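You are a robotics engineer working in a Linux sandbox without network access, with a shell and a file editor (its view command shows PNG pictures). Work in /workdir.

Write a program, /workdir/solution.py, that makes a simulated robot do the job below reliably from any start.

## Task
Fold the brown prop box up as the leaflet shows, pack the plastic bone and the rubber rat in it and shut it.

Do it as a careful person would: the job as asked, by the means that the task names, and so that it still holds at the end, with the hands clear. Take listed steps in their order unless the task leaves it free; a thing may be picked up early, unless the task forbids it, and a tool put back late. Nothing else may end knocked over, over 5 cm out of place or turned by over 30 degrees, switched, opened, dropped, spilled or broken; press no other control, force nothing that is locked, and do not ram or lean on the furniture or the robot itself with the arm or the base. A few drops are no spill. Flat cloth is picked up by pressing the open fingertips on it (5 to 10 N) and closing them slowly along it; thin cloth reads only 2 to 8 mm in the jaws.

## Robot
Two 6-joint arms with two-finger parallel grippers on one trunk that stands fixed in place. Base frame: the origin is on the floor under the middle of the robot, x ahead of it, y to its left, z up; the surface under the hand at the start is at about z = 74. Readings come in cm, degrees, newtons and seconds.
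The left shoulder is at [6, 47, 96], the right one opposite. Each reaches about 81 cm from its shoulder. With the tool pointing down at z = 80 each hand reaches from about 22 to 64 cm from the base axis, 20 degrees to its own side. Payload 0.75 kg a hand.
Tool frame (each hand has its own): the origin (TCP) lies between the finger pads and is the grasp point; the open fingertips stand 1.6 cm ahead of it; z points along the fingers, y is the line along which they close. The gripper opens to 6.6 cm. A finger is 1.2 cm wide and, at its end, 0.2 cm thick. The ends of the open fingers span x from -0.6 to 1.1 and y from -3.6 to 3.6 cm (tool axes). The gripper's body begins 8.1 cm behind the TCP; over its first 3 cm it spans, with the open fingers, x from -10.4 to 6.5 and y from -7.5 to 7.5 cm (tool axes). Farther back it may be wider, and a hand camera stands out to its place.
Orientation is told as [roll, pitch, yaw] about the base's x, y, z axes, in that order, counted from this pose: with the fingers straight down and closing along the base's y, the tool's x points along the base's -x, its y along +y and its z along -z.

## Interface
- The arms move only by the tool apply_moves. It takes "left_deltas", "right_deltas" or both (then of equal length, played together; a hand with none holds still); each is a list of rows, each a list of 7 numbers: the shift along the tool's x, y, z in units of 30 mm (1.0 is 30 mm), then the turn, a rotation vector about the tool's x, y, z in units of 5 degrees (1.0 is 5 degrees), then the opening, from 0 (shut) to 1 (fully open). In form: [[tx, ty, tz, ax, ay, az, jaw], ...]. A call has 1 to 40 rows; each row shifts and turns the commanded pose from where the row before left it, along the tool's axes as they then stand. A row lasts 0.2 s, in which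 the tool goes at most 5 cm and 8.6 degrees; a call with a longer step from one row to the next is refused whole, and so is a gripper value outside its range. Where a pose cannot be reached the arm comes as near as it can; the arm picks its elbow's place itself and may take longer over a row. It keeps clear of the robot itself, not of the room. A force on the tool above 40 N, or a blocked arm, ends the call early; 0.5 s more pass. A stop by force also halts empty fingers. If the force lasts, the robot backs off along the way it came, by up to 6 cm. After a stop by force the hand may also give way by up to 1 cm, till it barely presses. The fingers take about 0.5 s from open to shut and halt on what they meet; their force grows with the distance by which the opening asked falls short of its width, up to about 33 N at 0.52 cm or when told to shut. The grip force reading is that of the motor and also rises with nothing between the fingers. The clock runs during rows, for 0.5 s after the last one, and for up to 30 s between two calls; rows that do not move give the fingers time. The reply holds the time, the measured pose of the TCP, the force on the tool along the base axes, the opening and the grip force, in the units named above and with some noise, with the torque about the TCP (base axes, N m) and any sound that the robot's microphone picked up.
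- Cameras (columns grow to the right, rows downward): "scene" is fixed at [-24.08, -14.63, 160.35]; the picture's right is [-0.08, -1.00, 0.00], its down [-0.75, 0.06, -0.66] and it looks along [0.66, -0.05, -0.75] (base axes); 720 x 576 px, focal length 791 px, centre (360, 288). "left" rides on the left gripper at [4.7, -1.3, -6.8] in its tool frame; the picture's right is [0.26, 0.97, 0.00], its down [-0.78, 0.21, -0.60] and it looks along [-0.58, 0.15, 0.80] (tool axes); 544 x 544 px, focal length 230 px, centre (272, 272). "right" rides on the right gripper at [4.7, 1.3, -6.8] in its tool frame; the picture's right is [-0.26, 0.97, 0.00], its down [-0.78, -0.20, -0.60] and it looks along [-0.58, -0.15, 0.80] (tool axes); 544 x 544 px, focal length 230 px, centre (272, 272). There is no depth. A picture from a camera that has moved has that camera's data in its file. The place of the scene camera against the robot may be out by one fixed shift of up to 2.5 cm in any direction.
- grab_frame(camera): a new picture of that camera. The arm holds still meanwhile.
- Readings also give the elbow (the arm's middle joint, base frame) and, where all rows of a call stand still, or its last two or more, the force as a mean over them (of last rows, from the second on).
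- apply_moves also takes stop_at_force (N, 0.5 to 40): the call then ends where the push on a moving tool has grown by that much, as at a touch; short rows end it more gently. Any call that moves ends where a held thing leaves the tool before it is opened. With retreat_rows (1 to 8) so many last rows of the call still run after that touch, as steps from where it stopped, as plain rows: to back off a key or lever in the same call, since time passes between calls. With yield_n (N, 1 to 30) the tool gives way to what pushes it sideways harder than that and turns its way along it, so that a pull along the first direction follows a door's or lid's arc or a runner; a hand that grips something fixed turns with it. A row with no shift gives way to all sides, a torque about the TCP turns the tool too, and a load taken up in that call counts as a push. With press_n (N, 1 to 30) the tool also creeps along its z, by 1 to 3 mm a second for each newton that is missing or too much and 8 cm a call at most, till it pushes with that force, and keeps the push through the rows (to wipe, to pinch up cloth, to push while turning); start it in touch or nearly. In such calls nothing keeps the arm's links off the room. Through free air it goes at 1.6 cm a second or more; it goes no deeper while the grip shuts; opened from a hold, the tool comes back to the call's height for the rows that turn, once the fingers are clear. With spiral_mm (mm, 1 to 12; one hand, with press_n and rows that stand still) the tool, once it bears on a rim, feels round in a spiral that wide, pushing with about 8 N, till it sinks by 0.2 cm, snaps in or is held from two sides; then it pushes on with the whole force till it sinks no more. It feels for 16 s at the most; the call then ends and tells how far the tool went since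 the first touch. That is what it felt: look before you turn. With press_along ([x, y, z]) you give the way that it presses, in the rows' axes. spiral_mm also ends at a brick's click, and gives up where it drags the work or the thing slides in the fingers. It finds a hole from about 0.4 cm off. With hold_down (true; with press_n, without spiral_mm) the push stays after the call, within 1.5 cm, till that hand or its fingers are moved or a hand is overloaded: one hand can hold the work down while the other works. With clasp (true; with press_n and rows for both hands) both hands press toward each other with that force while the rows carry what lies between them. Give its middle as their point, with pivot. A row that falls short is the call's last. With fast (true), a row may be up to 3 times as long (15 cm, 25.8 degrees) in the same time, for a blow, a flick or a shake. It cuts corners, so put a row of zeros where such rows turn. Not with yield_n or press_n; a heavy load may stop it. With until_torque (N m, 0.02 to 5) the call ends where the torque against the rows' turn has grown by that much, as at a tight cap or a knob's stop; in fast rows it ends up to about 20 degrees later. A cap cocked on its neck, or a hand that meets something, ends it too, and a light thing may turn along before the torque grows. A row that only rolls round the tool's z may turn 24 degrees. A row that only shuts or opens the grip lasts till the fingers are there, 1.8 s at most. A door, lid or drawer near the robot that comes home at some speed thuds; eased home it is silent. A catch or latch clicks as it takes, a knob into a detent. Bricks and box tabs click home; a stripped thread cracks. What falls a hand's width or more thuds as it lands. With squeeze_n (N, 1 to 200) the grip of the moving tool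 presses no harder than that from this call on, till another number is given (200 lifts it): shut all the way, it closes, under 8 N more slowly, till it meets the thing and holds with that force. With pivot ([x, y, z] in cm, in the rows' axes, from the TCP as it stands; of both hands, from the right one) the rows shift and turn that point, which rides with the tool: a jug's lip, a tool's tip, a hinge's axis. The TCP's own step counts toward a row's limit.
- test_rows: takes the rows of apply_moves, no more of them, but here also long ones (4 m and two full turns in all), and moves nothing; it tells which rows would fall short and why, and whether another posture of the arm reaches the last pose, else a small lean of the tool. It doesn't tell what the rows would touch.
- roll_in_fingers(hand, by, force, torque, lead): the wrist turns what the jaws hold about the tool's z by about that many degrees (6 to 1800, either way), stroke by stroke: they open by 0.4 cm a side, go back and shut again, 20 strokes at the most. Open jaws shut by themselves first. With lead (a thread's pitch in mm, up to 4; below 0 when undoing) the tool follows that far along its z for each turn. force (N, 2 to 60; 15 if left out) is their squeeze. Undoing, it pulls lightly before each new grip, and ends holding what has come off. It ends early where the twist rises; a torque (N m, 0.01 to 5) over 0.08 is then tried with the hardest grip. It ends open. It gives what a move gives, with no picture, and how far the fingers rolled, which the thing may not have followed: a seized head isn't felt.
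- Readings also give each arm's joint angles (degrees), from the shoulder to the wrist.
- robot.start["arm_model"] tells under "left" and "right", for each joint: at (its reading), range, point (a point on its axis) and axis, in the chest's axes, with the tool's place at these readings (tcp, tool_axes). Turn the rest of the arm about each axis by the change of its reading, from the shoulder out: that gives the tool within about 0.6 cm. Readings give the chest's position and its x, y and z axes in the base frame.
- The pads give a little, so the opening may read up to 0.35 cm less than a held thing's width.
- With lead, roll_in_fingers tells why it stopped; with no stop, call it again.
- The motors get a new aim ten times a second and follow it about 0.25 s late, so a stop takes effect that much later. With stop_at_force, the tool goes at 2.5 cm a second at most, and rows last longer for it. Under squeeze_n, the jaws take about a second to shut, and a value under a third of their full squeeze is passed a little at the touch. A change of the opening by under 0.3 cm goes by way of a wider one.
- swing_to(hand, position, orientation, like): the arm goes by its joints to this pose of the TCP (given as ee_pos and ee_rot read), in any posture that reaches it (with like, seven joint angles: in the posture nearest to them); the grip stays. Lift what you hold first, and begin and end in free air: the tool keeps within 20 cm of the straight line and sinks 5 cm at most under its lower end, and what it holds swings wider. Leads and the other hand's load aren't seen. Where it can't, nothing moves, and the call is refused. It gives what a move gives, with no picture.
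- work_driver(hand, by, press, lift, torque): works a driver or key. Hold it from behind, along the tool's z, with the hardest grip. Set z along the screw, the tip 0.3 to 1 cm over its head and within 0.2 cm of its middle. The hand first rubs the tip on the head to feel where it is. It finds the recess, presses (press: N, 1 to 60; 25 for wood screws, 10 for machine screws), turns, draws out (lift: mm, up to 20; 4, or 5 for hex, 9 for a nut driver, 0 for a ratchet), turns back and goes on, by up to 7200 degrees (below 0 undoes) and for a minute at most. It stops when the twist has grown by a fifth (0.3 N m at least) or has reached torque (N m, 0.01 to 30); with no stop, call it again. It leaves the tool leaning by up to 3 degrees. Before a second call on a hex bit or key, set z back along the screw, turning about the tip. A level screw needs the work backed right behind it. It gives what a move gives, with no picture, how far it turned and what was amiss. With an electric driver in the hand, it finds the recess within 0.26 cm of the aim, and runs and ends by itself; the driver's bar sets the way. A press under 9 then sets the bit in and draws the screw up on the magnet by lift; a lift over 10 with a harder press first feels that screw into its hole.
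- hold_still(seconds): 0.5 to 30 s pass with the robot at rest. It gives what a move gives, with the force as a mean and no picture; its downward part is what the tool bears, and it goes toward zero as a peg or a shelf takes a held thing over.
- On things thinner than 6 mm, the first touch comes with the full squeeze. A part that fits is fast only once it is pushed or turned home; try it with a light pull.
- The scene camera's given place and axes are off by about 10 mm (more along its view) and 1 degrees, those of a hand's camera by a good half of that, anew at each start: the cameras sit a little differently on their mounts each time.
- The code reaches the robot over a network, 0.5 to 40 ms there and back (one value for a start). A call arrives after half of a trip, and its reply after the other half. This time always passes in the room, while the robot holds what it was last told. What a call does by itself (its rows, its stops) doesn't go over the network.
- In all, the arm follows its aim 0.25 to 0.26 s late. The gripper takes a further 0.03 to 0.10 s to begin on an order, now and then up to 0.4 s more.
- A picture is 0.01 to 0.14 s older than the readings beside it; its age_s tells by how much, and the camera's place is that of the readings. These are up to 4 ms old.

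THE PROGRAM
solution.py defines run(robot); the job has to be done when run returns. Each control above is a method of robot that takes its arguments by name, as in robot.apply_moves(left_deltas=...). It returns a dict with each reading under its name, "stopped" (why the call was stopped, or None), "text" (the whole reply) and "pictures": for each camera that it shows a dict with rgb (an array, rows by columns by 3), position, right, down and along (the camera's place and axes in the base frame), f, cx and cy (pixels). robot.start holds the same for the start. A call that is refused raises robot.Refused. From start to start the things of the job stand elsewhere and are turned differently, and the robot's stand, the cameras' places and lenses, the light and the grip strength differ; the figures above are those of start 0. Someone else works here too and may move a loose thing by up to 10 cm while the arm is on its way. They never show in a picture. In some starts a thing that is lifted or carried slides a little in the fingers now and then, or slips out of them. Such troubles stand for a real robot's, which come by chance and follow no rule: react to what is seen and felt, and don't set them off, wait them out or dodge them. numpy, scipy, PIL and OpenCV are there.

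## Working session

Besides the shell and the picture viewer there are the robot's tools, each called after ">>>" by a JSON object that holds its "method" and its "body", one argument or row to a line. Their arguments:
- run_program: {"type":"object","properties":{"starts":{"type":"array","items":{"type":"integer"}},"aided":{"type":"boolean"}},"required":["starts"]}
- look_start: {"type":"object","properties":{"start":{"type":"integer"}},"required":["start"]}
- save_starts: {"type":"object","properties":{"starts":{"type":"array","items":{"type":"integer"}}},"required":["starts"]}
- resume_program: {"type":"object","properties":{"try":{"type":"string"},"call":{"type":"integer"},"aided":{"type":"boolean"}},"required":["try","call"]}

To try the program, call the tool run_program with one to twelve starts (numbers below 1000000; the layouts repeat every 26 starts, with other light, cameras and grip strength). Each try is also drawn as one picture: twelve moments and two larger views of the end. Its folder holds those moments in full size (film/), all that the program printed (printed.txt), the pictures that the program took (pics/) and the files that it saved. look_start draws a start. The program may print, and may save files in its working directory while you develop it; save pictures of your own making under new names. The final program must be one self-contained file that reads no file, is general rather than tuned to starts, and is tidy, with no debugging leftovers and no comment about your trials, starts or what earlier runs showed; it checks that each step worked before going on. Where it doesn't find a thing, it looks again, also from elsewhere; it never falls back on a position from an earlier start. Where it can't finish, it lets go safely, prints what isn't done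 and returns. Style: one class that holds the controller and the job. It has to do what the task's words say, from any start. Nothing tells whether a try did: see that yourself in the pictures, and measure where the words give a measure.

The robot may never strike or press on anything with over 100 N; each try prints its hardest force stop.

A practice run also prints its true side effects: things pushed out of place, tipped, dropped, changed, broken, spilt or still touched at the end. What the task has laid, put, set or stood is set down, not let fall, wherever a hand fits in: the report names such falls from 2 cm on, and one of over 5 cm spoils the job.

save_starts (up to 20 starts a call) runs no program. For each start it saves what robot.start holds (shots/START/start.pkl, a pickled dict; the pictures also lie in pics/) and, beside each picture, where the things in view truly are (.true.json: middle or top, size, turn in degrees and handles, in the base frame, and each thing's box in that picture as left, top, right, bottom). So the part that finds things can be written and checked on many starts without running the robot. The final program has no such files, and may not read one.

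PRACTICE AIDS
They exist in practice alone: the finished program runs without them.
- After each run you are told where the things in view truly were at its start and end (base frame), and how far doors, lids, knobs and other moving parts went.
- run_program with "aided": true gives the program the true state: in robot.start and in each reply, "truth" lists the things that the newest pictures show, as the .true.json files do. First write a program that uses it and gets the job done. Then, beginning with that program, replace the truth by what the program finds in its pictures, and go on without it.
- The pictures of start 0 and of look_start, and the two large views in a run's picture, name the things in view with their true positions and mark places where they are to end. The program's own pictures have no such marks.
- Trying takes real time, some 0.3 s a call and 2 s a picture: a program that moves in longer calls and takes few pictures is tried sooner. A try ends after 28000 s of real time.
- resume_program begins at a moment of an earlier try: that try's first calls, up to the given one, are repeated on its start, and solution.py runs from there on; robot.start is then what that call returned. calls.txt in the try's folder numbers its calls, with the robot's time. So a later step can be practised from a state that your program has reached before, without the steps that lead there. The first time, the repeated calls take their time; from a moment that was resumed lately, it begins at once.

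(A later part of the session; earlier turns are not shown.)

View /workdir/v/a.png

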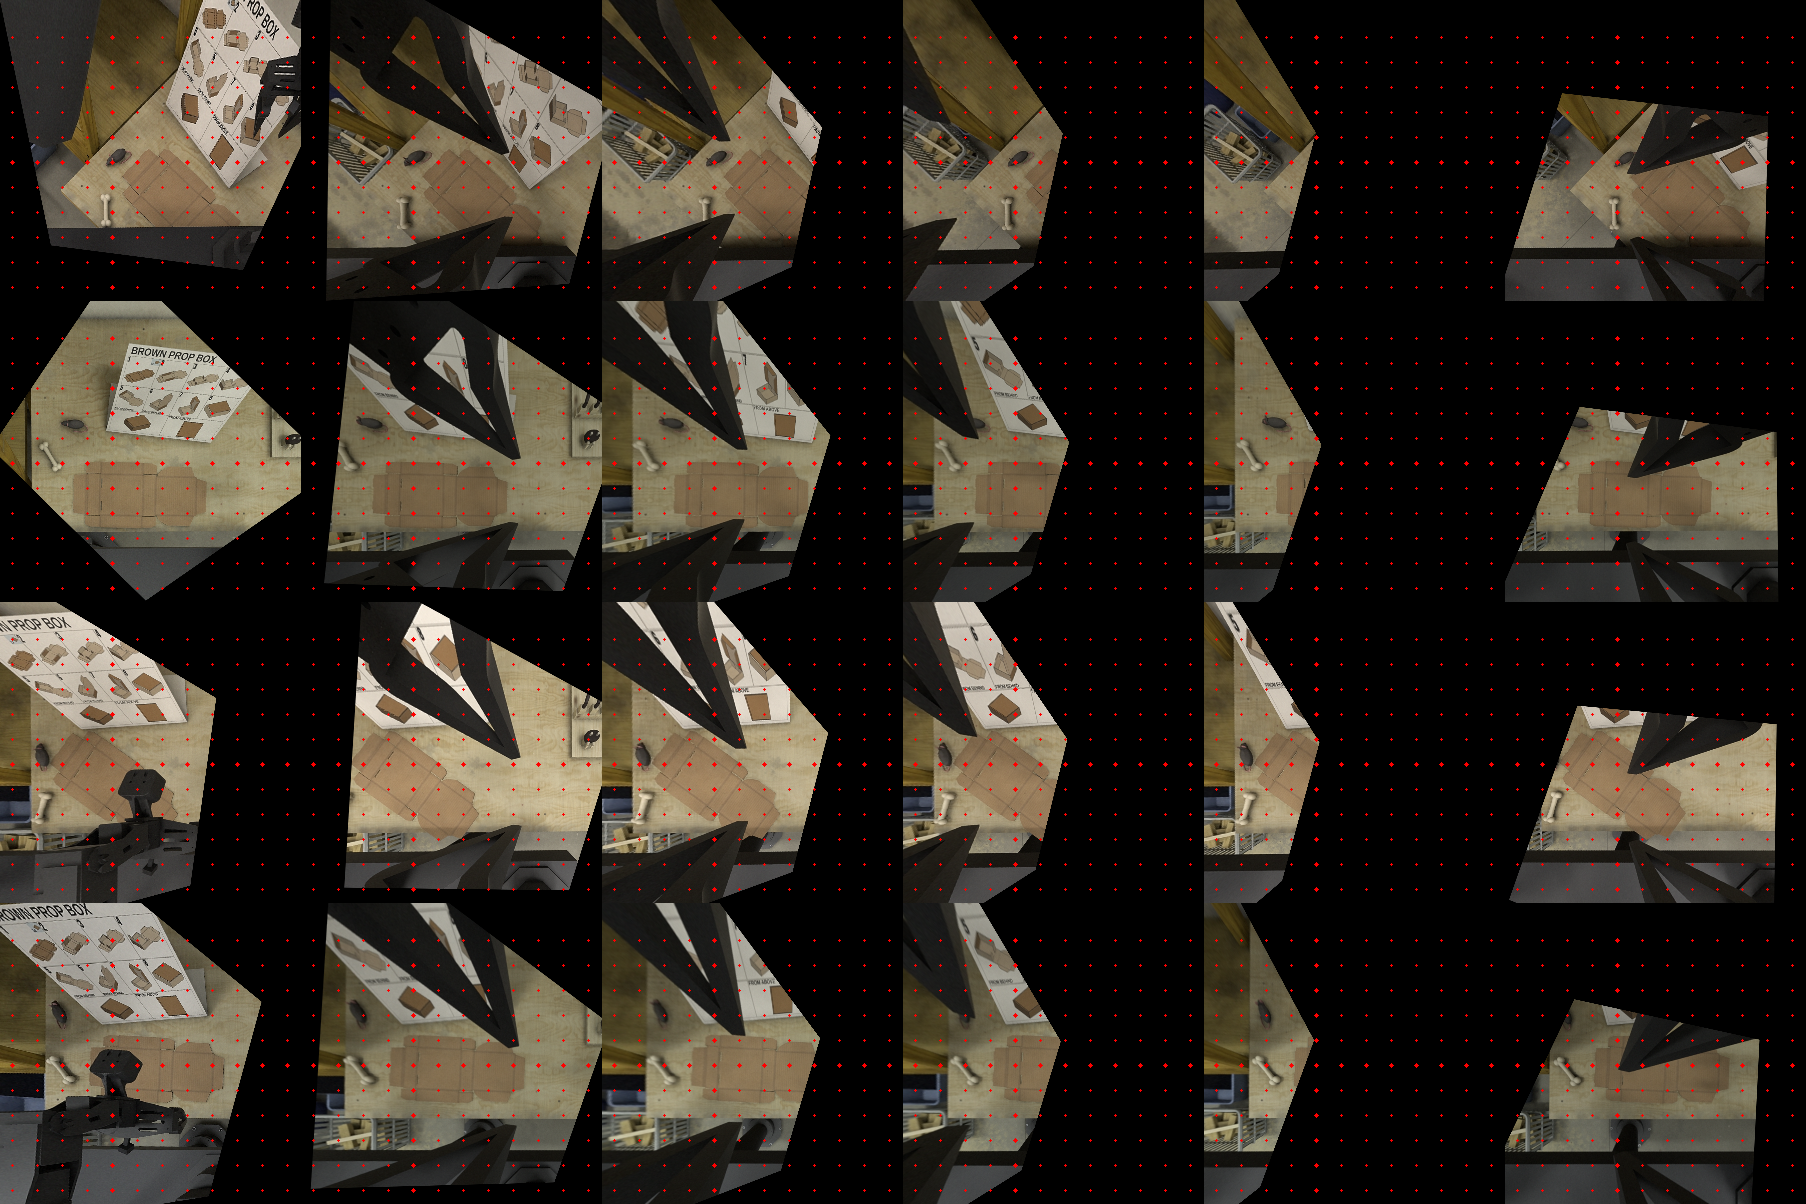

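View /workdir/v/maps.png

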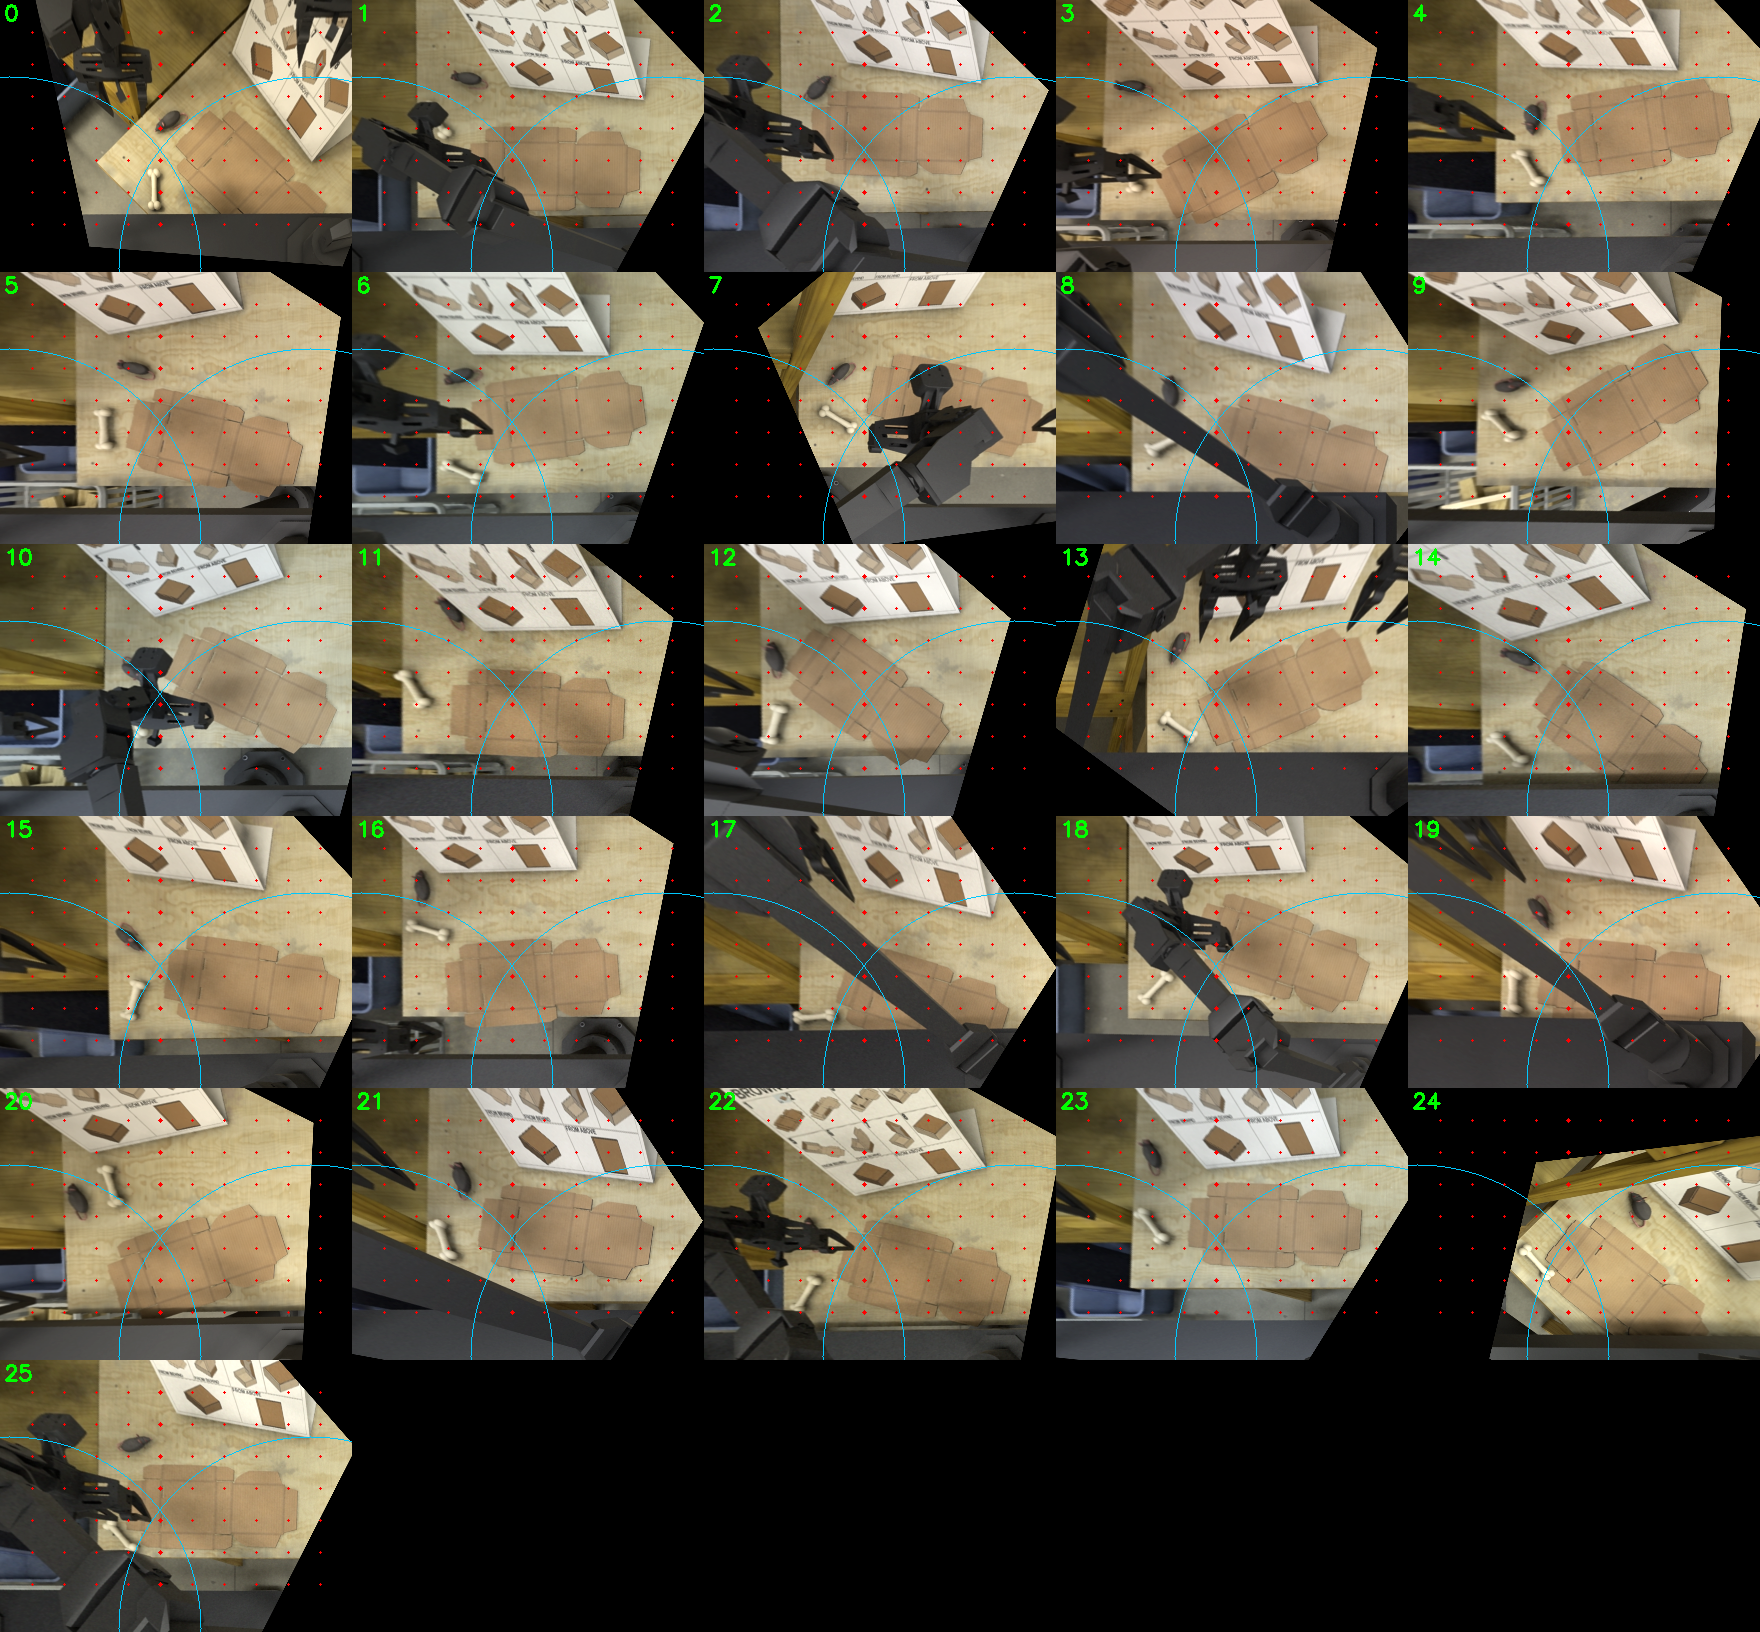

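```bash
cd /workdir; cat lg.sh; for r in 044 045 046 047; do for d in runs/${r}_start15; do echo "== $d"; ls $d/*.txt; tail -n 14 $d/solution.py | cut -c1-260; done; done; sed -n '/BEGIN/,$p' runs/047_start15/log.txt | cut -c1-170 | head -90
```

```text
#!/bin/sh
r=$1; shift
for s in "$@"; do echo "== $s"; sed -n '/BEGIN/,$p' runs/${r}_start$s/log.txt | grep -v -e BEGIN -e ^FLAP -e '^look' | sed -e "s/stopped: //" | cut -c1-${W:-230}; done
== runs/044_start15
runs/044_start15/calls.txt
runs/044_start15/log.txt
runs/044_start15/printed.txt
    rest(b,3); show(); M(b,h,[on(65),on(45,off=.5),w(0,off=1.5)],tag='off'); show(); b.store()
    for u in range(1,12):
        r=M(b,h,[w(x,n=1) for x in np.linspace(u-1,u,6)[(u>1):]],tag=f'u{u}',learn=0,squeeze_n=40); show()
        if u in(5,9): b.store()
    for sq in(.3,1): M(b,h,w(11,sq=sq,n=4),tag=f'sq{sq}',learn=0); show()
    b.store(); d=b.shift(); M(b,h,[o(8.85+d[1],1.2,6,1,0,n=2),o(10+d[1],1.2,6,3.5,n=4),o(10+d[1],1.2,6,3.5,n=3)],tag='open',learn=0); show()
    if b.ang('wall top')>70 and b.ang('inner wall')>75: M(b,h,o(11,9,6,3.5)); unhold(b,'right',W); show()
    b.say(b.angles(True))
def run(robot):
    b=Ctl(robot); b.load('/workdir/runs/040_start15/state319.pkl'); b.say('BEGIN'); b.cap=43
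    try:
        roll(b)
    except RuntimeError as e: b.say(e)
    b.pic('scene'); b.store(); b.save()
== runs/045_start15
runs/045_start15/calls.txt
runs/045_start15/log.txt
runs/045_start15/printed.txt
    rest(b,3); show(); M(b,h,[on(65),on(45,off=.5),w(0,off=1.5)],tag='off'); show(); b.store()
    for u in range(1,12):
        r=M(b,h,[w(x,n=1) for x in np.linspace(u-1,u,6)[(u>1):]],tag=f'u{u}',learn=0,squeeze_n=40); show()
        if u in(5,9): b.store()
    for sq in(.3,1): M(b,h,w(11,sq=sq,n=4),tag=f'sq{sq}',learn=0); show()
    b.store(); d=b.shift(); M(b,h,[o(8.85+d[1],1.2,6,1,0,n=2),o(10+d[1],1.2,6,3.5,n=4),o(10+d[1],1.2,6,3.5,n=3)],tag='open',learn=0); show()
    if b.ang('wall top')>70 and b.ang('inner wall')>75: M(b,h,o(11,9,6,3.5)); unhold(b,'right',W); show()
    b.say(b.angles(True))
def run(robot):
    b=Ctl(robot); b.load('/workdir/runs/040_start15/state319.pkl'); b.say('BEGIN'); b.cap=43
    try:
        roll(b)
    except RuntimeError as e: b.say(e)
    b.pic('scene'); b.store(); b.save()
== runs/046_start15
runs/046_start15/calls.txt
runs/046_start15/log.txt
runs/046_start15/printed.txt
    def show(): b.pic(h); b.say('   ',st(b,h),*[b.ang(n) for n in('front wall','wall top','inner wall','left side','right side','left front ear','right front ear')])
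    for u in range(u0,12):
        r=M(b,h,[w(x,n=1) for x in np.linspace(u-1,u,6)[(u>1):]],tag=f'u{u}',learn=0,squeeze_n=40); show()
        if u in(5,9): b.store()
    for sq,fo in((.3,1),(1,1),(.2,-2),(.2,-3)): M(b,h,w(11,sq=sq,n=4,force=fo),tag=f'sq{sq}',learn=0); show()
    b.store(); d=b.shift(); M(b,h,[o(8.85+d[1],1.2,6,1,0,n=2),o(10+d[1],1.2,6,3.5,n=4),o(10+d[1],1.2,6,3.5,n=3)],tag='open',learn=0); show()
    if b.ang('wall top')>70 and b.ang('inner wall')>75: M(b,h,o(11,9,6,3.5)); b.store(); show()
    b.say(b.angles(True))
def run(robot):
    b=Ctl(robot); b.load('/workdir/runs/045_start15/state348.pkl'); b.say('BEGIN'); b.cap=43
    try:
        roll2(b,None,6)
    except RuntimeError as e: b.say(e)
    b.pic('scene'); b.store(); b.save()
== runs/047_start15
runs/047_start15/calls.txt
runs/047_start15/log.txt
runs/047_start15/printed.txt
    for u in range(u0,9):
        r=M(b,h,[w(x,n=1) for x in np.linspace(u-1,u,6)[(u>1):]],tag=f'u{u}',learn=0,squeeze_n=40); show()
        if u in(5,8): b.store()
    M(b,h,[o(8.85,.1,6,3.3,F=(-2,-5),n=5),o(8.85,0,6,3.3,F=(-2,-7),n=3)],tag='down',learn=0); show()
    for ww,cmd,fz in((2.4,2.4,-4),(1.7,1.6,-3),(1.1,.8,0),(1,0,0),(1,0,-5)): M(b,h,o(8.85,.1,5,ww,cmd,F=(0,fz),n=5),tag=f'w{cmd}',learn=0); show()
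    b.store(); M(b,h,[o(9,.6,5,1.3,0,n=2),o(9.6,.8,5,2.6,n=4),o(9.6,.8,5,2.6,n=3)],tag='open',learn=0); show()
    if b.ang('wall top')>70 and b.ang('inner wall')>80: M(b,h,[o(10,3,8,3),o(11,9,12,3.5)]); b.store(); show()
    b.say(b.angles(True))
def run(robot):
    b=Ctl(robot); b.load('/workdir/runs/045_start15/state348.pkl'); b.say('BEGIN'); b.cap=43
    try:
        roll2(b,None,6)
    except RuntimeError as e: b.say(e)
    b.pic('scene'); b.store(); b.save()
BEGIN
#349 u6 l (-0.4,7.1,3.6) e(-0.4,-0.1,0.0) F(-6,15,8) w4.3 | rs=90 rfe=101 fw=88 wt=91 rbe=77 iw=8 ls=90 lfe=103 lbe=78 B(0.0,0.0)1 
    F(-6,15,8)g1 87.8 90.7 8.1 90.5 90.2 102.7 100.6
#351 u7 l (-0.5,6.9,2.5) e(-0.5,-0.1,-0.1) F(-6,17,7) w3.8 | rfe=90 wt=98 iw=24 lfe=92 B(0.0,0.0)1 
    F(-6,17,7)g1 89.4 98.1 24.2 91.4 90.5 92.1 90.3
#355 u8 l (-0.4,7.0,1.6) e(-0.4,-0.1,0.1) F(3,-9,3) w3.5 | iw=42 B(0.0,0.0)1 [stop 4 ng left the tool; the commanded pose is now the measured one]rehold25
    F(3,-9,3)g2k0.9 89.4 97.3 41.7 91.3 90.5 89.6 89.6
#357 down l (-0.5,7.2,-0.1) e(-0.5,0.0,-0.3) F(-1,1,10) w3.4 | iw=55 B(0.0,0.0)1 
    F(-1,1,10)g1k1.0 89.3 97.4 54.7 91.3 90.5 89.6 89.6
#359 w2.4 l (-0.6,7.7,-0.1) e(-0.6,0.1,-0.3) F(1,-11,-4) w2.6 | iw=64 B(0.1,0.3)1 
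    F(1,-11,-4)g7 88.7 95.8 63.6 91.2 90.5 89.6 89.6
#361 w1.6 l (-0.5,8.1,0.0) e(-0.5,-0.2,-0.2) F(7,-31,-3) w1.7 | wt=76 iw=94 B(0.1,0.3)0 
    F(7,-31,-3)g8 88.9 75.8 94.1 90.7 90.3 89.6 89.6
#363 w0.8 l (-0.5,8.5,0.0) e(-0.5,-0.1,-0.2) F(7,-30,-5) w1.0 | wt=70 iw=110 B(0.2,0.3)0 
    F(7,-30,-5)g9 90.0 70.4 109.7 90.6 90.2 89.6 89.6
#365 w0 l (-0.4,8.5,0.1) e(-0.4,-0.1,-0.1) F(-4,1,-6) w0.9 |  B(0.2,0.4)0 
    F(-4,1,-6)g33 89.9 70.6 109.6 90.6 90.2 89.6 89.6
#367 w0 l (-0.4,8.6,0.0) e(-0.4,-0.1,-0.1) F(8,-31,-1) w0.9 |  B(0.2,0.5)0 
    F(8,-31,-1)g33 89.9 70.9 109.3 90.6 90.2 89.6 89.6
#369 open l (0.2,9.0,1.1) e(0.2,0.2,0.2) F(-2,-1,-7) w2.6 |  B(0.1,0.6)0 
    F(-2,-1,-7)g0 89.8 69.7 108.5 90.5 90.2 89.6 89.6
rs=90 rfe=90 fw=90 wt=70 rbe=77 iw=108 ls=90 lfe=90 lbe=78 B(0.1,0.6)0
```

```bash
cd /workdir; W=150; sed -n '/BEGIN/,$p' runs/045_start15/log.txt | cut -c1-150 | head -42; echo; grep -n -A16 "^\[(" runs/040_start15/log.txt | cut -c1-170 | head -30; for r in 048 049; do sed -n '/BEGIN/,$p' runs/${r}_start15/log.txt | cut -c1-150 | head -24; done
```

```text
BEGIN
holder 1.9
#322 hold r (0.1,-4.0,0.1) e(0.1,0.0,-0.1) F(-4,-3,27) w0.0 | rs=84 rfe=76 wt=51 rbe=77 ls=85 lfe=70 lbe=78 B(0.1,0.1)0 
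#323 roll l (0.0,19.5,9.3) e(0.0,-0.1,0.1) F(1,-2,7) w3.2 |  B(0.0,0.0)0 
#326 pinch l (0.2,15.1,2.6) e(0.2,-0.2,0.1) F(0,4,6) w0.2 | wt=54 B(0.0,0.0)0 
#327 lift l (0.2,12.1,6.4) e(0.2,-0.6,0.4) F(-6,24,-4) w0.2 | fw=42 wt=49 ls=78 lfe=74 B(0.0,0.0)0 
    F(-4,19,-3)g33k0.9 42.6 48.6 -0.1 78.4 81.8 74.5 77.9
#330 back l (-0.1,16.9,7.1) e(-0.1,0.1,0.1) F(7,-14,-6) w0.0 | fw=21 wt=53 B(0.0,0.0)0 
#331 down l (0.0,15.3,0.9) e(0.0,0.3,-0.3) F(0,-2,6) w0.0 |  B(0.0,0.0)0 
#332 f35.9 l (0.3,12.1,2.5) e(0.3,0.0,0.2) F(1,6,-10) w0.0 | fw=40 B(0.0,0.0)0 
#333 f60 l (0.3,11.1,3.4) e(0.3,0.2,0.0) F(4,4,-10) w0.0 | rs=80 rfe=81 fw=57 B(0.0,0.0)0 
#334 f86 l (0.1,9.3,4.1) e(0.1,0.1,0.0) F(-5,15,6) w0.0 | rfe=88 fw=82 B(0.0,0.0)0 
    F(-4,13,5)g0 83.2 51.1 1.3 77.5 79.8 74.5 88.1
#337 off l (0.1,15.4,5.1) e(0.1,0.1,-0.1) F(7,-10,-11) w4.3 | rfe=78 fw=45 B(0.0,0.0)1 
    F(7,-10,-11)g0 44.9 50.9 1.3 77.5 79.2 74.5 78.3
#339 u1 l (0.0,11.8,5.4) e(0.0,-0.1,-0.1) F(-5,11,8) w4.3 | fw=51 wt=59 B(0.0,0.0)1 
    F(-5,11,8)g0 51.3 59.1 1.3 77.5 79.1 74.5 78.8
#341 u2 l (-0.2,10.1,5.2) e(-0.2,0.0,-0.1) F(-3,10,7) w4.3 | rfe=82 fw=61 wt=67 B(0.0,0.0)1 
    F(-3,10,7)g0 60.8 66.9 2.4 77.5 79.1 74.5 81.9
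#343 u3 l (-0.3,8.3,5.3) e(-0.4,-0.2,0.2) F(-3,11,8) w4.2 | rfe=86 fw=76 wt=63 B(0.0,0.0)1 
    F(-3,11,8)g1 75.6 63.1 2.5 77.5 79.1 74.5 86.0
#345 u4 l (-0.4,7.6,4.7) e(-0.4,-0.2,0.1) F(-5,14,8) w4.5 | rfe=94 fw=80 wt=71 iw=5 B(0.0,0.0)1 
    F(-5,14,8)g2 80.4 71.1 5.1 79.8 80.8 74.5 93.5
#347 u5 l (-0.4,7.3,4.2) e(-0.4,-0.1,0.1) F(-4,11,8) w4.3 | rs=85 rfe=99 fw=83 wt=80 ls=85 B(0.0,0.0)1 
    F(-4,11,8)g1 83.1 80.7 7.0 84.6 85.1 74.5 98.7
#349 u6 l (-0.4,7.0,3.5) e(-0.4,-0.2,0.1) F(-5,14,9) w4.1 | rs=91 fw=86 wt=93 iw=9 ls=91 B(0.0,0.0)1 
    F(-5,14,9)g1 86.4 93.2 9.0 91.3 90.8 74.5 98.2
#353 u7 l (-0.3,7.1,2.6) e(-0.3,-0.1,0.1) F(2,-7,-1) w3.6 | rfe=90 fw=90 wt=97 iw=26 B(0.0,0.0)1 [stop 4 ng left the tool; the commanded pose is now t
    F(2,-7,-1)g0k0.9 90.3 97.1 25.7 90.0 90.7 74.5 89.8
#355 u8 l (-0.3,7.2,2.6) e(-0.3,-0.2,0.8) F(-7,22,9) w3.0 | iw=33 B(0.0,0.0)1 
    F(-7,22,9)g3 90.3 98.1 33.4 90.0 90.2 74.5 89.8
#357 u9 l (-0.2,7.5,2.2) e(-0.2,-0.3,0.8) F(-7,20,13) w2.3 | iw=52 B(0.0,0.0)1 
    F(-7,20,13)g5 90.5 98.0 51.5 90.0 90.3 74.5 90.0
#359 u10 l (-0.1,7.7,2.1) e(-0.2,-0.5,0.8) F(-8,19,13) w1.9 | iw=58 B(0.1,0.0)0 
    F(-8,19,13)g26 90.4 98.0 58.4 90.0 90.2 74.5 89.9
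#361 u11 l (-0.2,7.7,2.2) e(-0.2,-0.7,0.9) F(-7,15,13) w1.9 |  B(0.1,0.0)0 
    F(-7,15,13)g25 90.1 98.3 58.5 90.0 90.2 74.5 89.7
#363 sq0.3 l (-0.2,7.7,2.2) e(-0.2,-0.7,0.9) F(-5,8,14) w1.8 |  B(0.1,0.0)0 
    F(-5,8,14)g33 89.5 98.1 59.6 90.0 90.2 74.5 89.6
#365 sq1 l (-0.1,7.8,2.2) e(-0.2,-0.6,0.9) F(4,-16,18) w1.8 |  B(0.1,0.0)0 
    F(4,-16,18)g32 89.2 98.1 60.1 90.0 90.3 74.5 89.6
#367 open l (0.0,8.2,1.1) e(0.0,0.0,-0.3) F(-6,14,6) w3.5 | iw=62 B(0.1,0.0)0 

BEGIN
#372 up l (0.1,8.4,2.6) e(0.1,0.1,0.3) F(-2,1,-7) w2.6 | rs=90 rfe=90 fw=90 wt=70 rbe=77 iw=108 ls=90 lfe=90 lbe=78 B(0.0,0.0)0 
    F(-2,1,-7)g0 89.8 69.7 108.4 90.5 90.1
#374 sq l (0.3,8.2,2.5) e(0.3,-0.2,0.3) F(2,-2,7) w0.9 |  B(0.0,0.0)0 
    F(2,-2,7)g19 89.8 69.7 108.5 89.2 89.3
#376 f8 l (0.3,8.2,2.5) e(0.3,-0.2,0.4) F(2,-2,13) w0.9 |  B(0.0,0.0)0 
    F(2,-2,13)g18 89.8 69.7 108.6 89.2 89.3
#378 f16 l (0.3,8.2,2.5) e(0.3,-0.2,0.4) F(1,0,21) w0.9 |  B(0.0,0.0)0 
    F(1,0,21)g18 89.8 69.7 108.6 89.2 89.3
#380 f24 l (0.3,8.2,2.4) e(0.2,-0.1,0.3) F(-2,8,26) w0.9 |  B(0.0,0.0)0 
    F(-2,8,26)g18 89.8 69.7 108.7 89.1 89.3
#382 out l (0.1,8.3,7.2) e(0.1,0.0,0.2) F(11,-27,-4) w0.0 |  B(0.0,0.0)0 
    F(11,-27,-4)g12 89.8 69.6 108.8 89.1 89.3
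#384 p5 l (-0.1,8.7,4.8) e(-0.1,0.4,-0.5) F(-5,8,9) w0.0 |  B(0.0,0.0)0 
    F(-5,8,9)g12 89.8 69.6 108.7 89.1 89.2
#386 p12 l (0.2,8.5,5.1) e(0.2,0.3,-0.2) F(-6,15,-1) w0.0 |  B(0.0,0.0)0 
    F(-6,15,-1)g12 89.8 69.6 108.6 88.5 89.1
#388 p20 l (0.2,8.5,5.0) e(0.2,0.2,-0.3) F(7,-16,8) w0.0 |  B(0.0,0.0)0 
    F(7,-16,8)g12 89.7 69.7 108.5 88.4 89.1
#390 p28 l (0.2,8.5,4.9) e(0.2,0.3,-0.4) F(9,-20,15) w0.0 |  B(0.0,0.0)0 
    F(9,-20,15)g12 89.7 69.8 108.3 88.4 89.0
#392 out l (0.2,9.0,9.9) e(0.2,0.0,-0.1) F(9,-24,-3) w0.0 |  B(0.0,0.0)0 
    F(9,-24,-3)g11 89.7 69.7 108.3 88.4 89.0
BEGIN
#372 up l (0.2,8.6,0.8) e(0.2,0.3,-0.1) F(-10,25,4) w2.6 | rs=90 rfe=90 fw=90 wt=70 rbe=77 iw=108 ls=90 lfe=90 lbe=78 B(0.0,0.0)0 
    F(-10,25,4)g0 89.8 69.7 108.4 90.5 90.1
#374 sq l (0.1,8.2,1.3) e(0.1,-0.1,0.4) F(7,-16,-4) w1.0 |  B(0.0,0.0)0 
    F(1,-1,-3)g21 89.9 70.7 109.4 90.4 90.1
#377 f8 l (0.2,8.2,1.3) e(0.2,-0.1,0.5) F(-2,4,17) w0.8 |  B(0.0,0.0)0 
    F(-2,4,17)g21 89.9 71.2 109.0 90.4 90.1
#379 f16 l (0.2,8.2,1.2) e(0.2,-0.1,0.5) F(-8,21,20) w0.8 | wt=74 B(0.0,0.0)0 
    F(-8,21,20)g21k0.8 89.8 73.9 106.4 90.4 90.1
#381 sq l (0.1,8.2,1.3) e(0.1,-0.1,0.4) F(10,-22,-7) w0.8 |  B(0.0,0.0)0 
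    F(7,-17,-7)g25k0.9 89.8 73.9 106.3 90.4 90.0
#384 f15 l (0.2,8.2,1.2) e(0.2,-0.1,0.5) F(-9,23,21) w0.8 | iw=106 B(0.0,0.0)0 
    F(-9,23,21)g24k0.9 89.8 74.8 105.5 90.4 90.0
#386 f28 l (0.2,8.2,1.2) e(0.2,-0.1,0.4) F(-8,23,27) w0.8 | wt=80 iw=100 B(0.0,0.0)0 heard: click, click
    F(-8,23,27)g24k0.7 89.6 80.5 99.9 90.4 90.0
#388 out l (0.1,8.5,7.3) e(0.1,0.2,0.1) F(10,-25,-5) w2.7 |  B(0.0,0.0)0 
    F(10,-25,-5)g0k0.8 89.5 80.4 98.7 90.4 90.0
```

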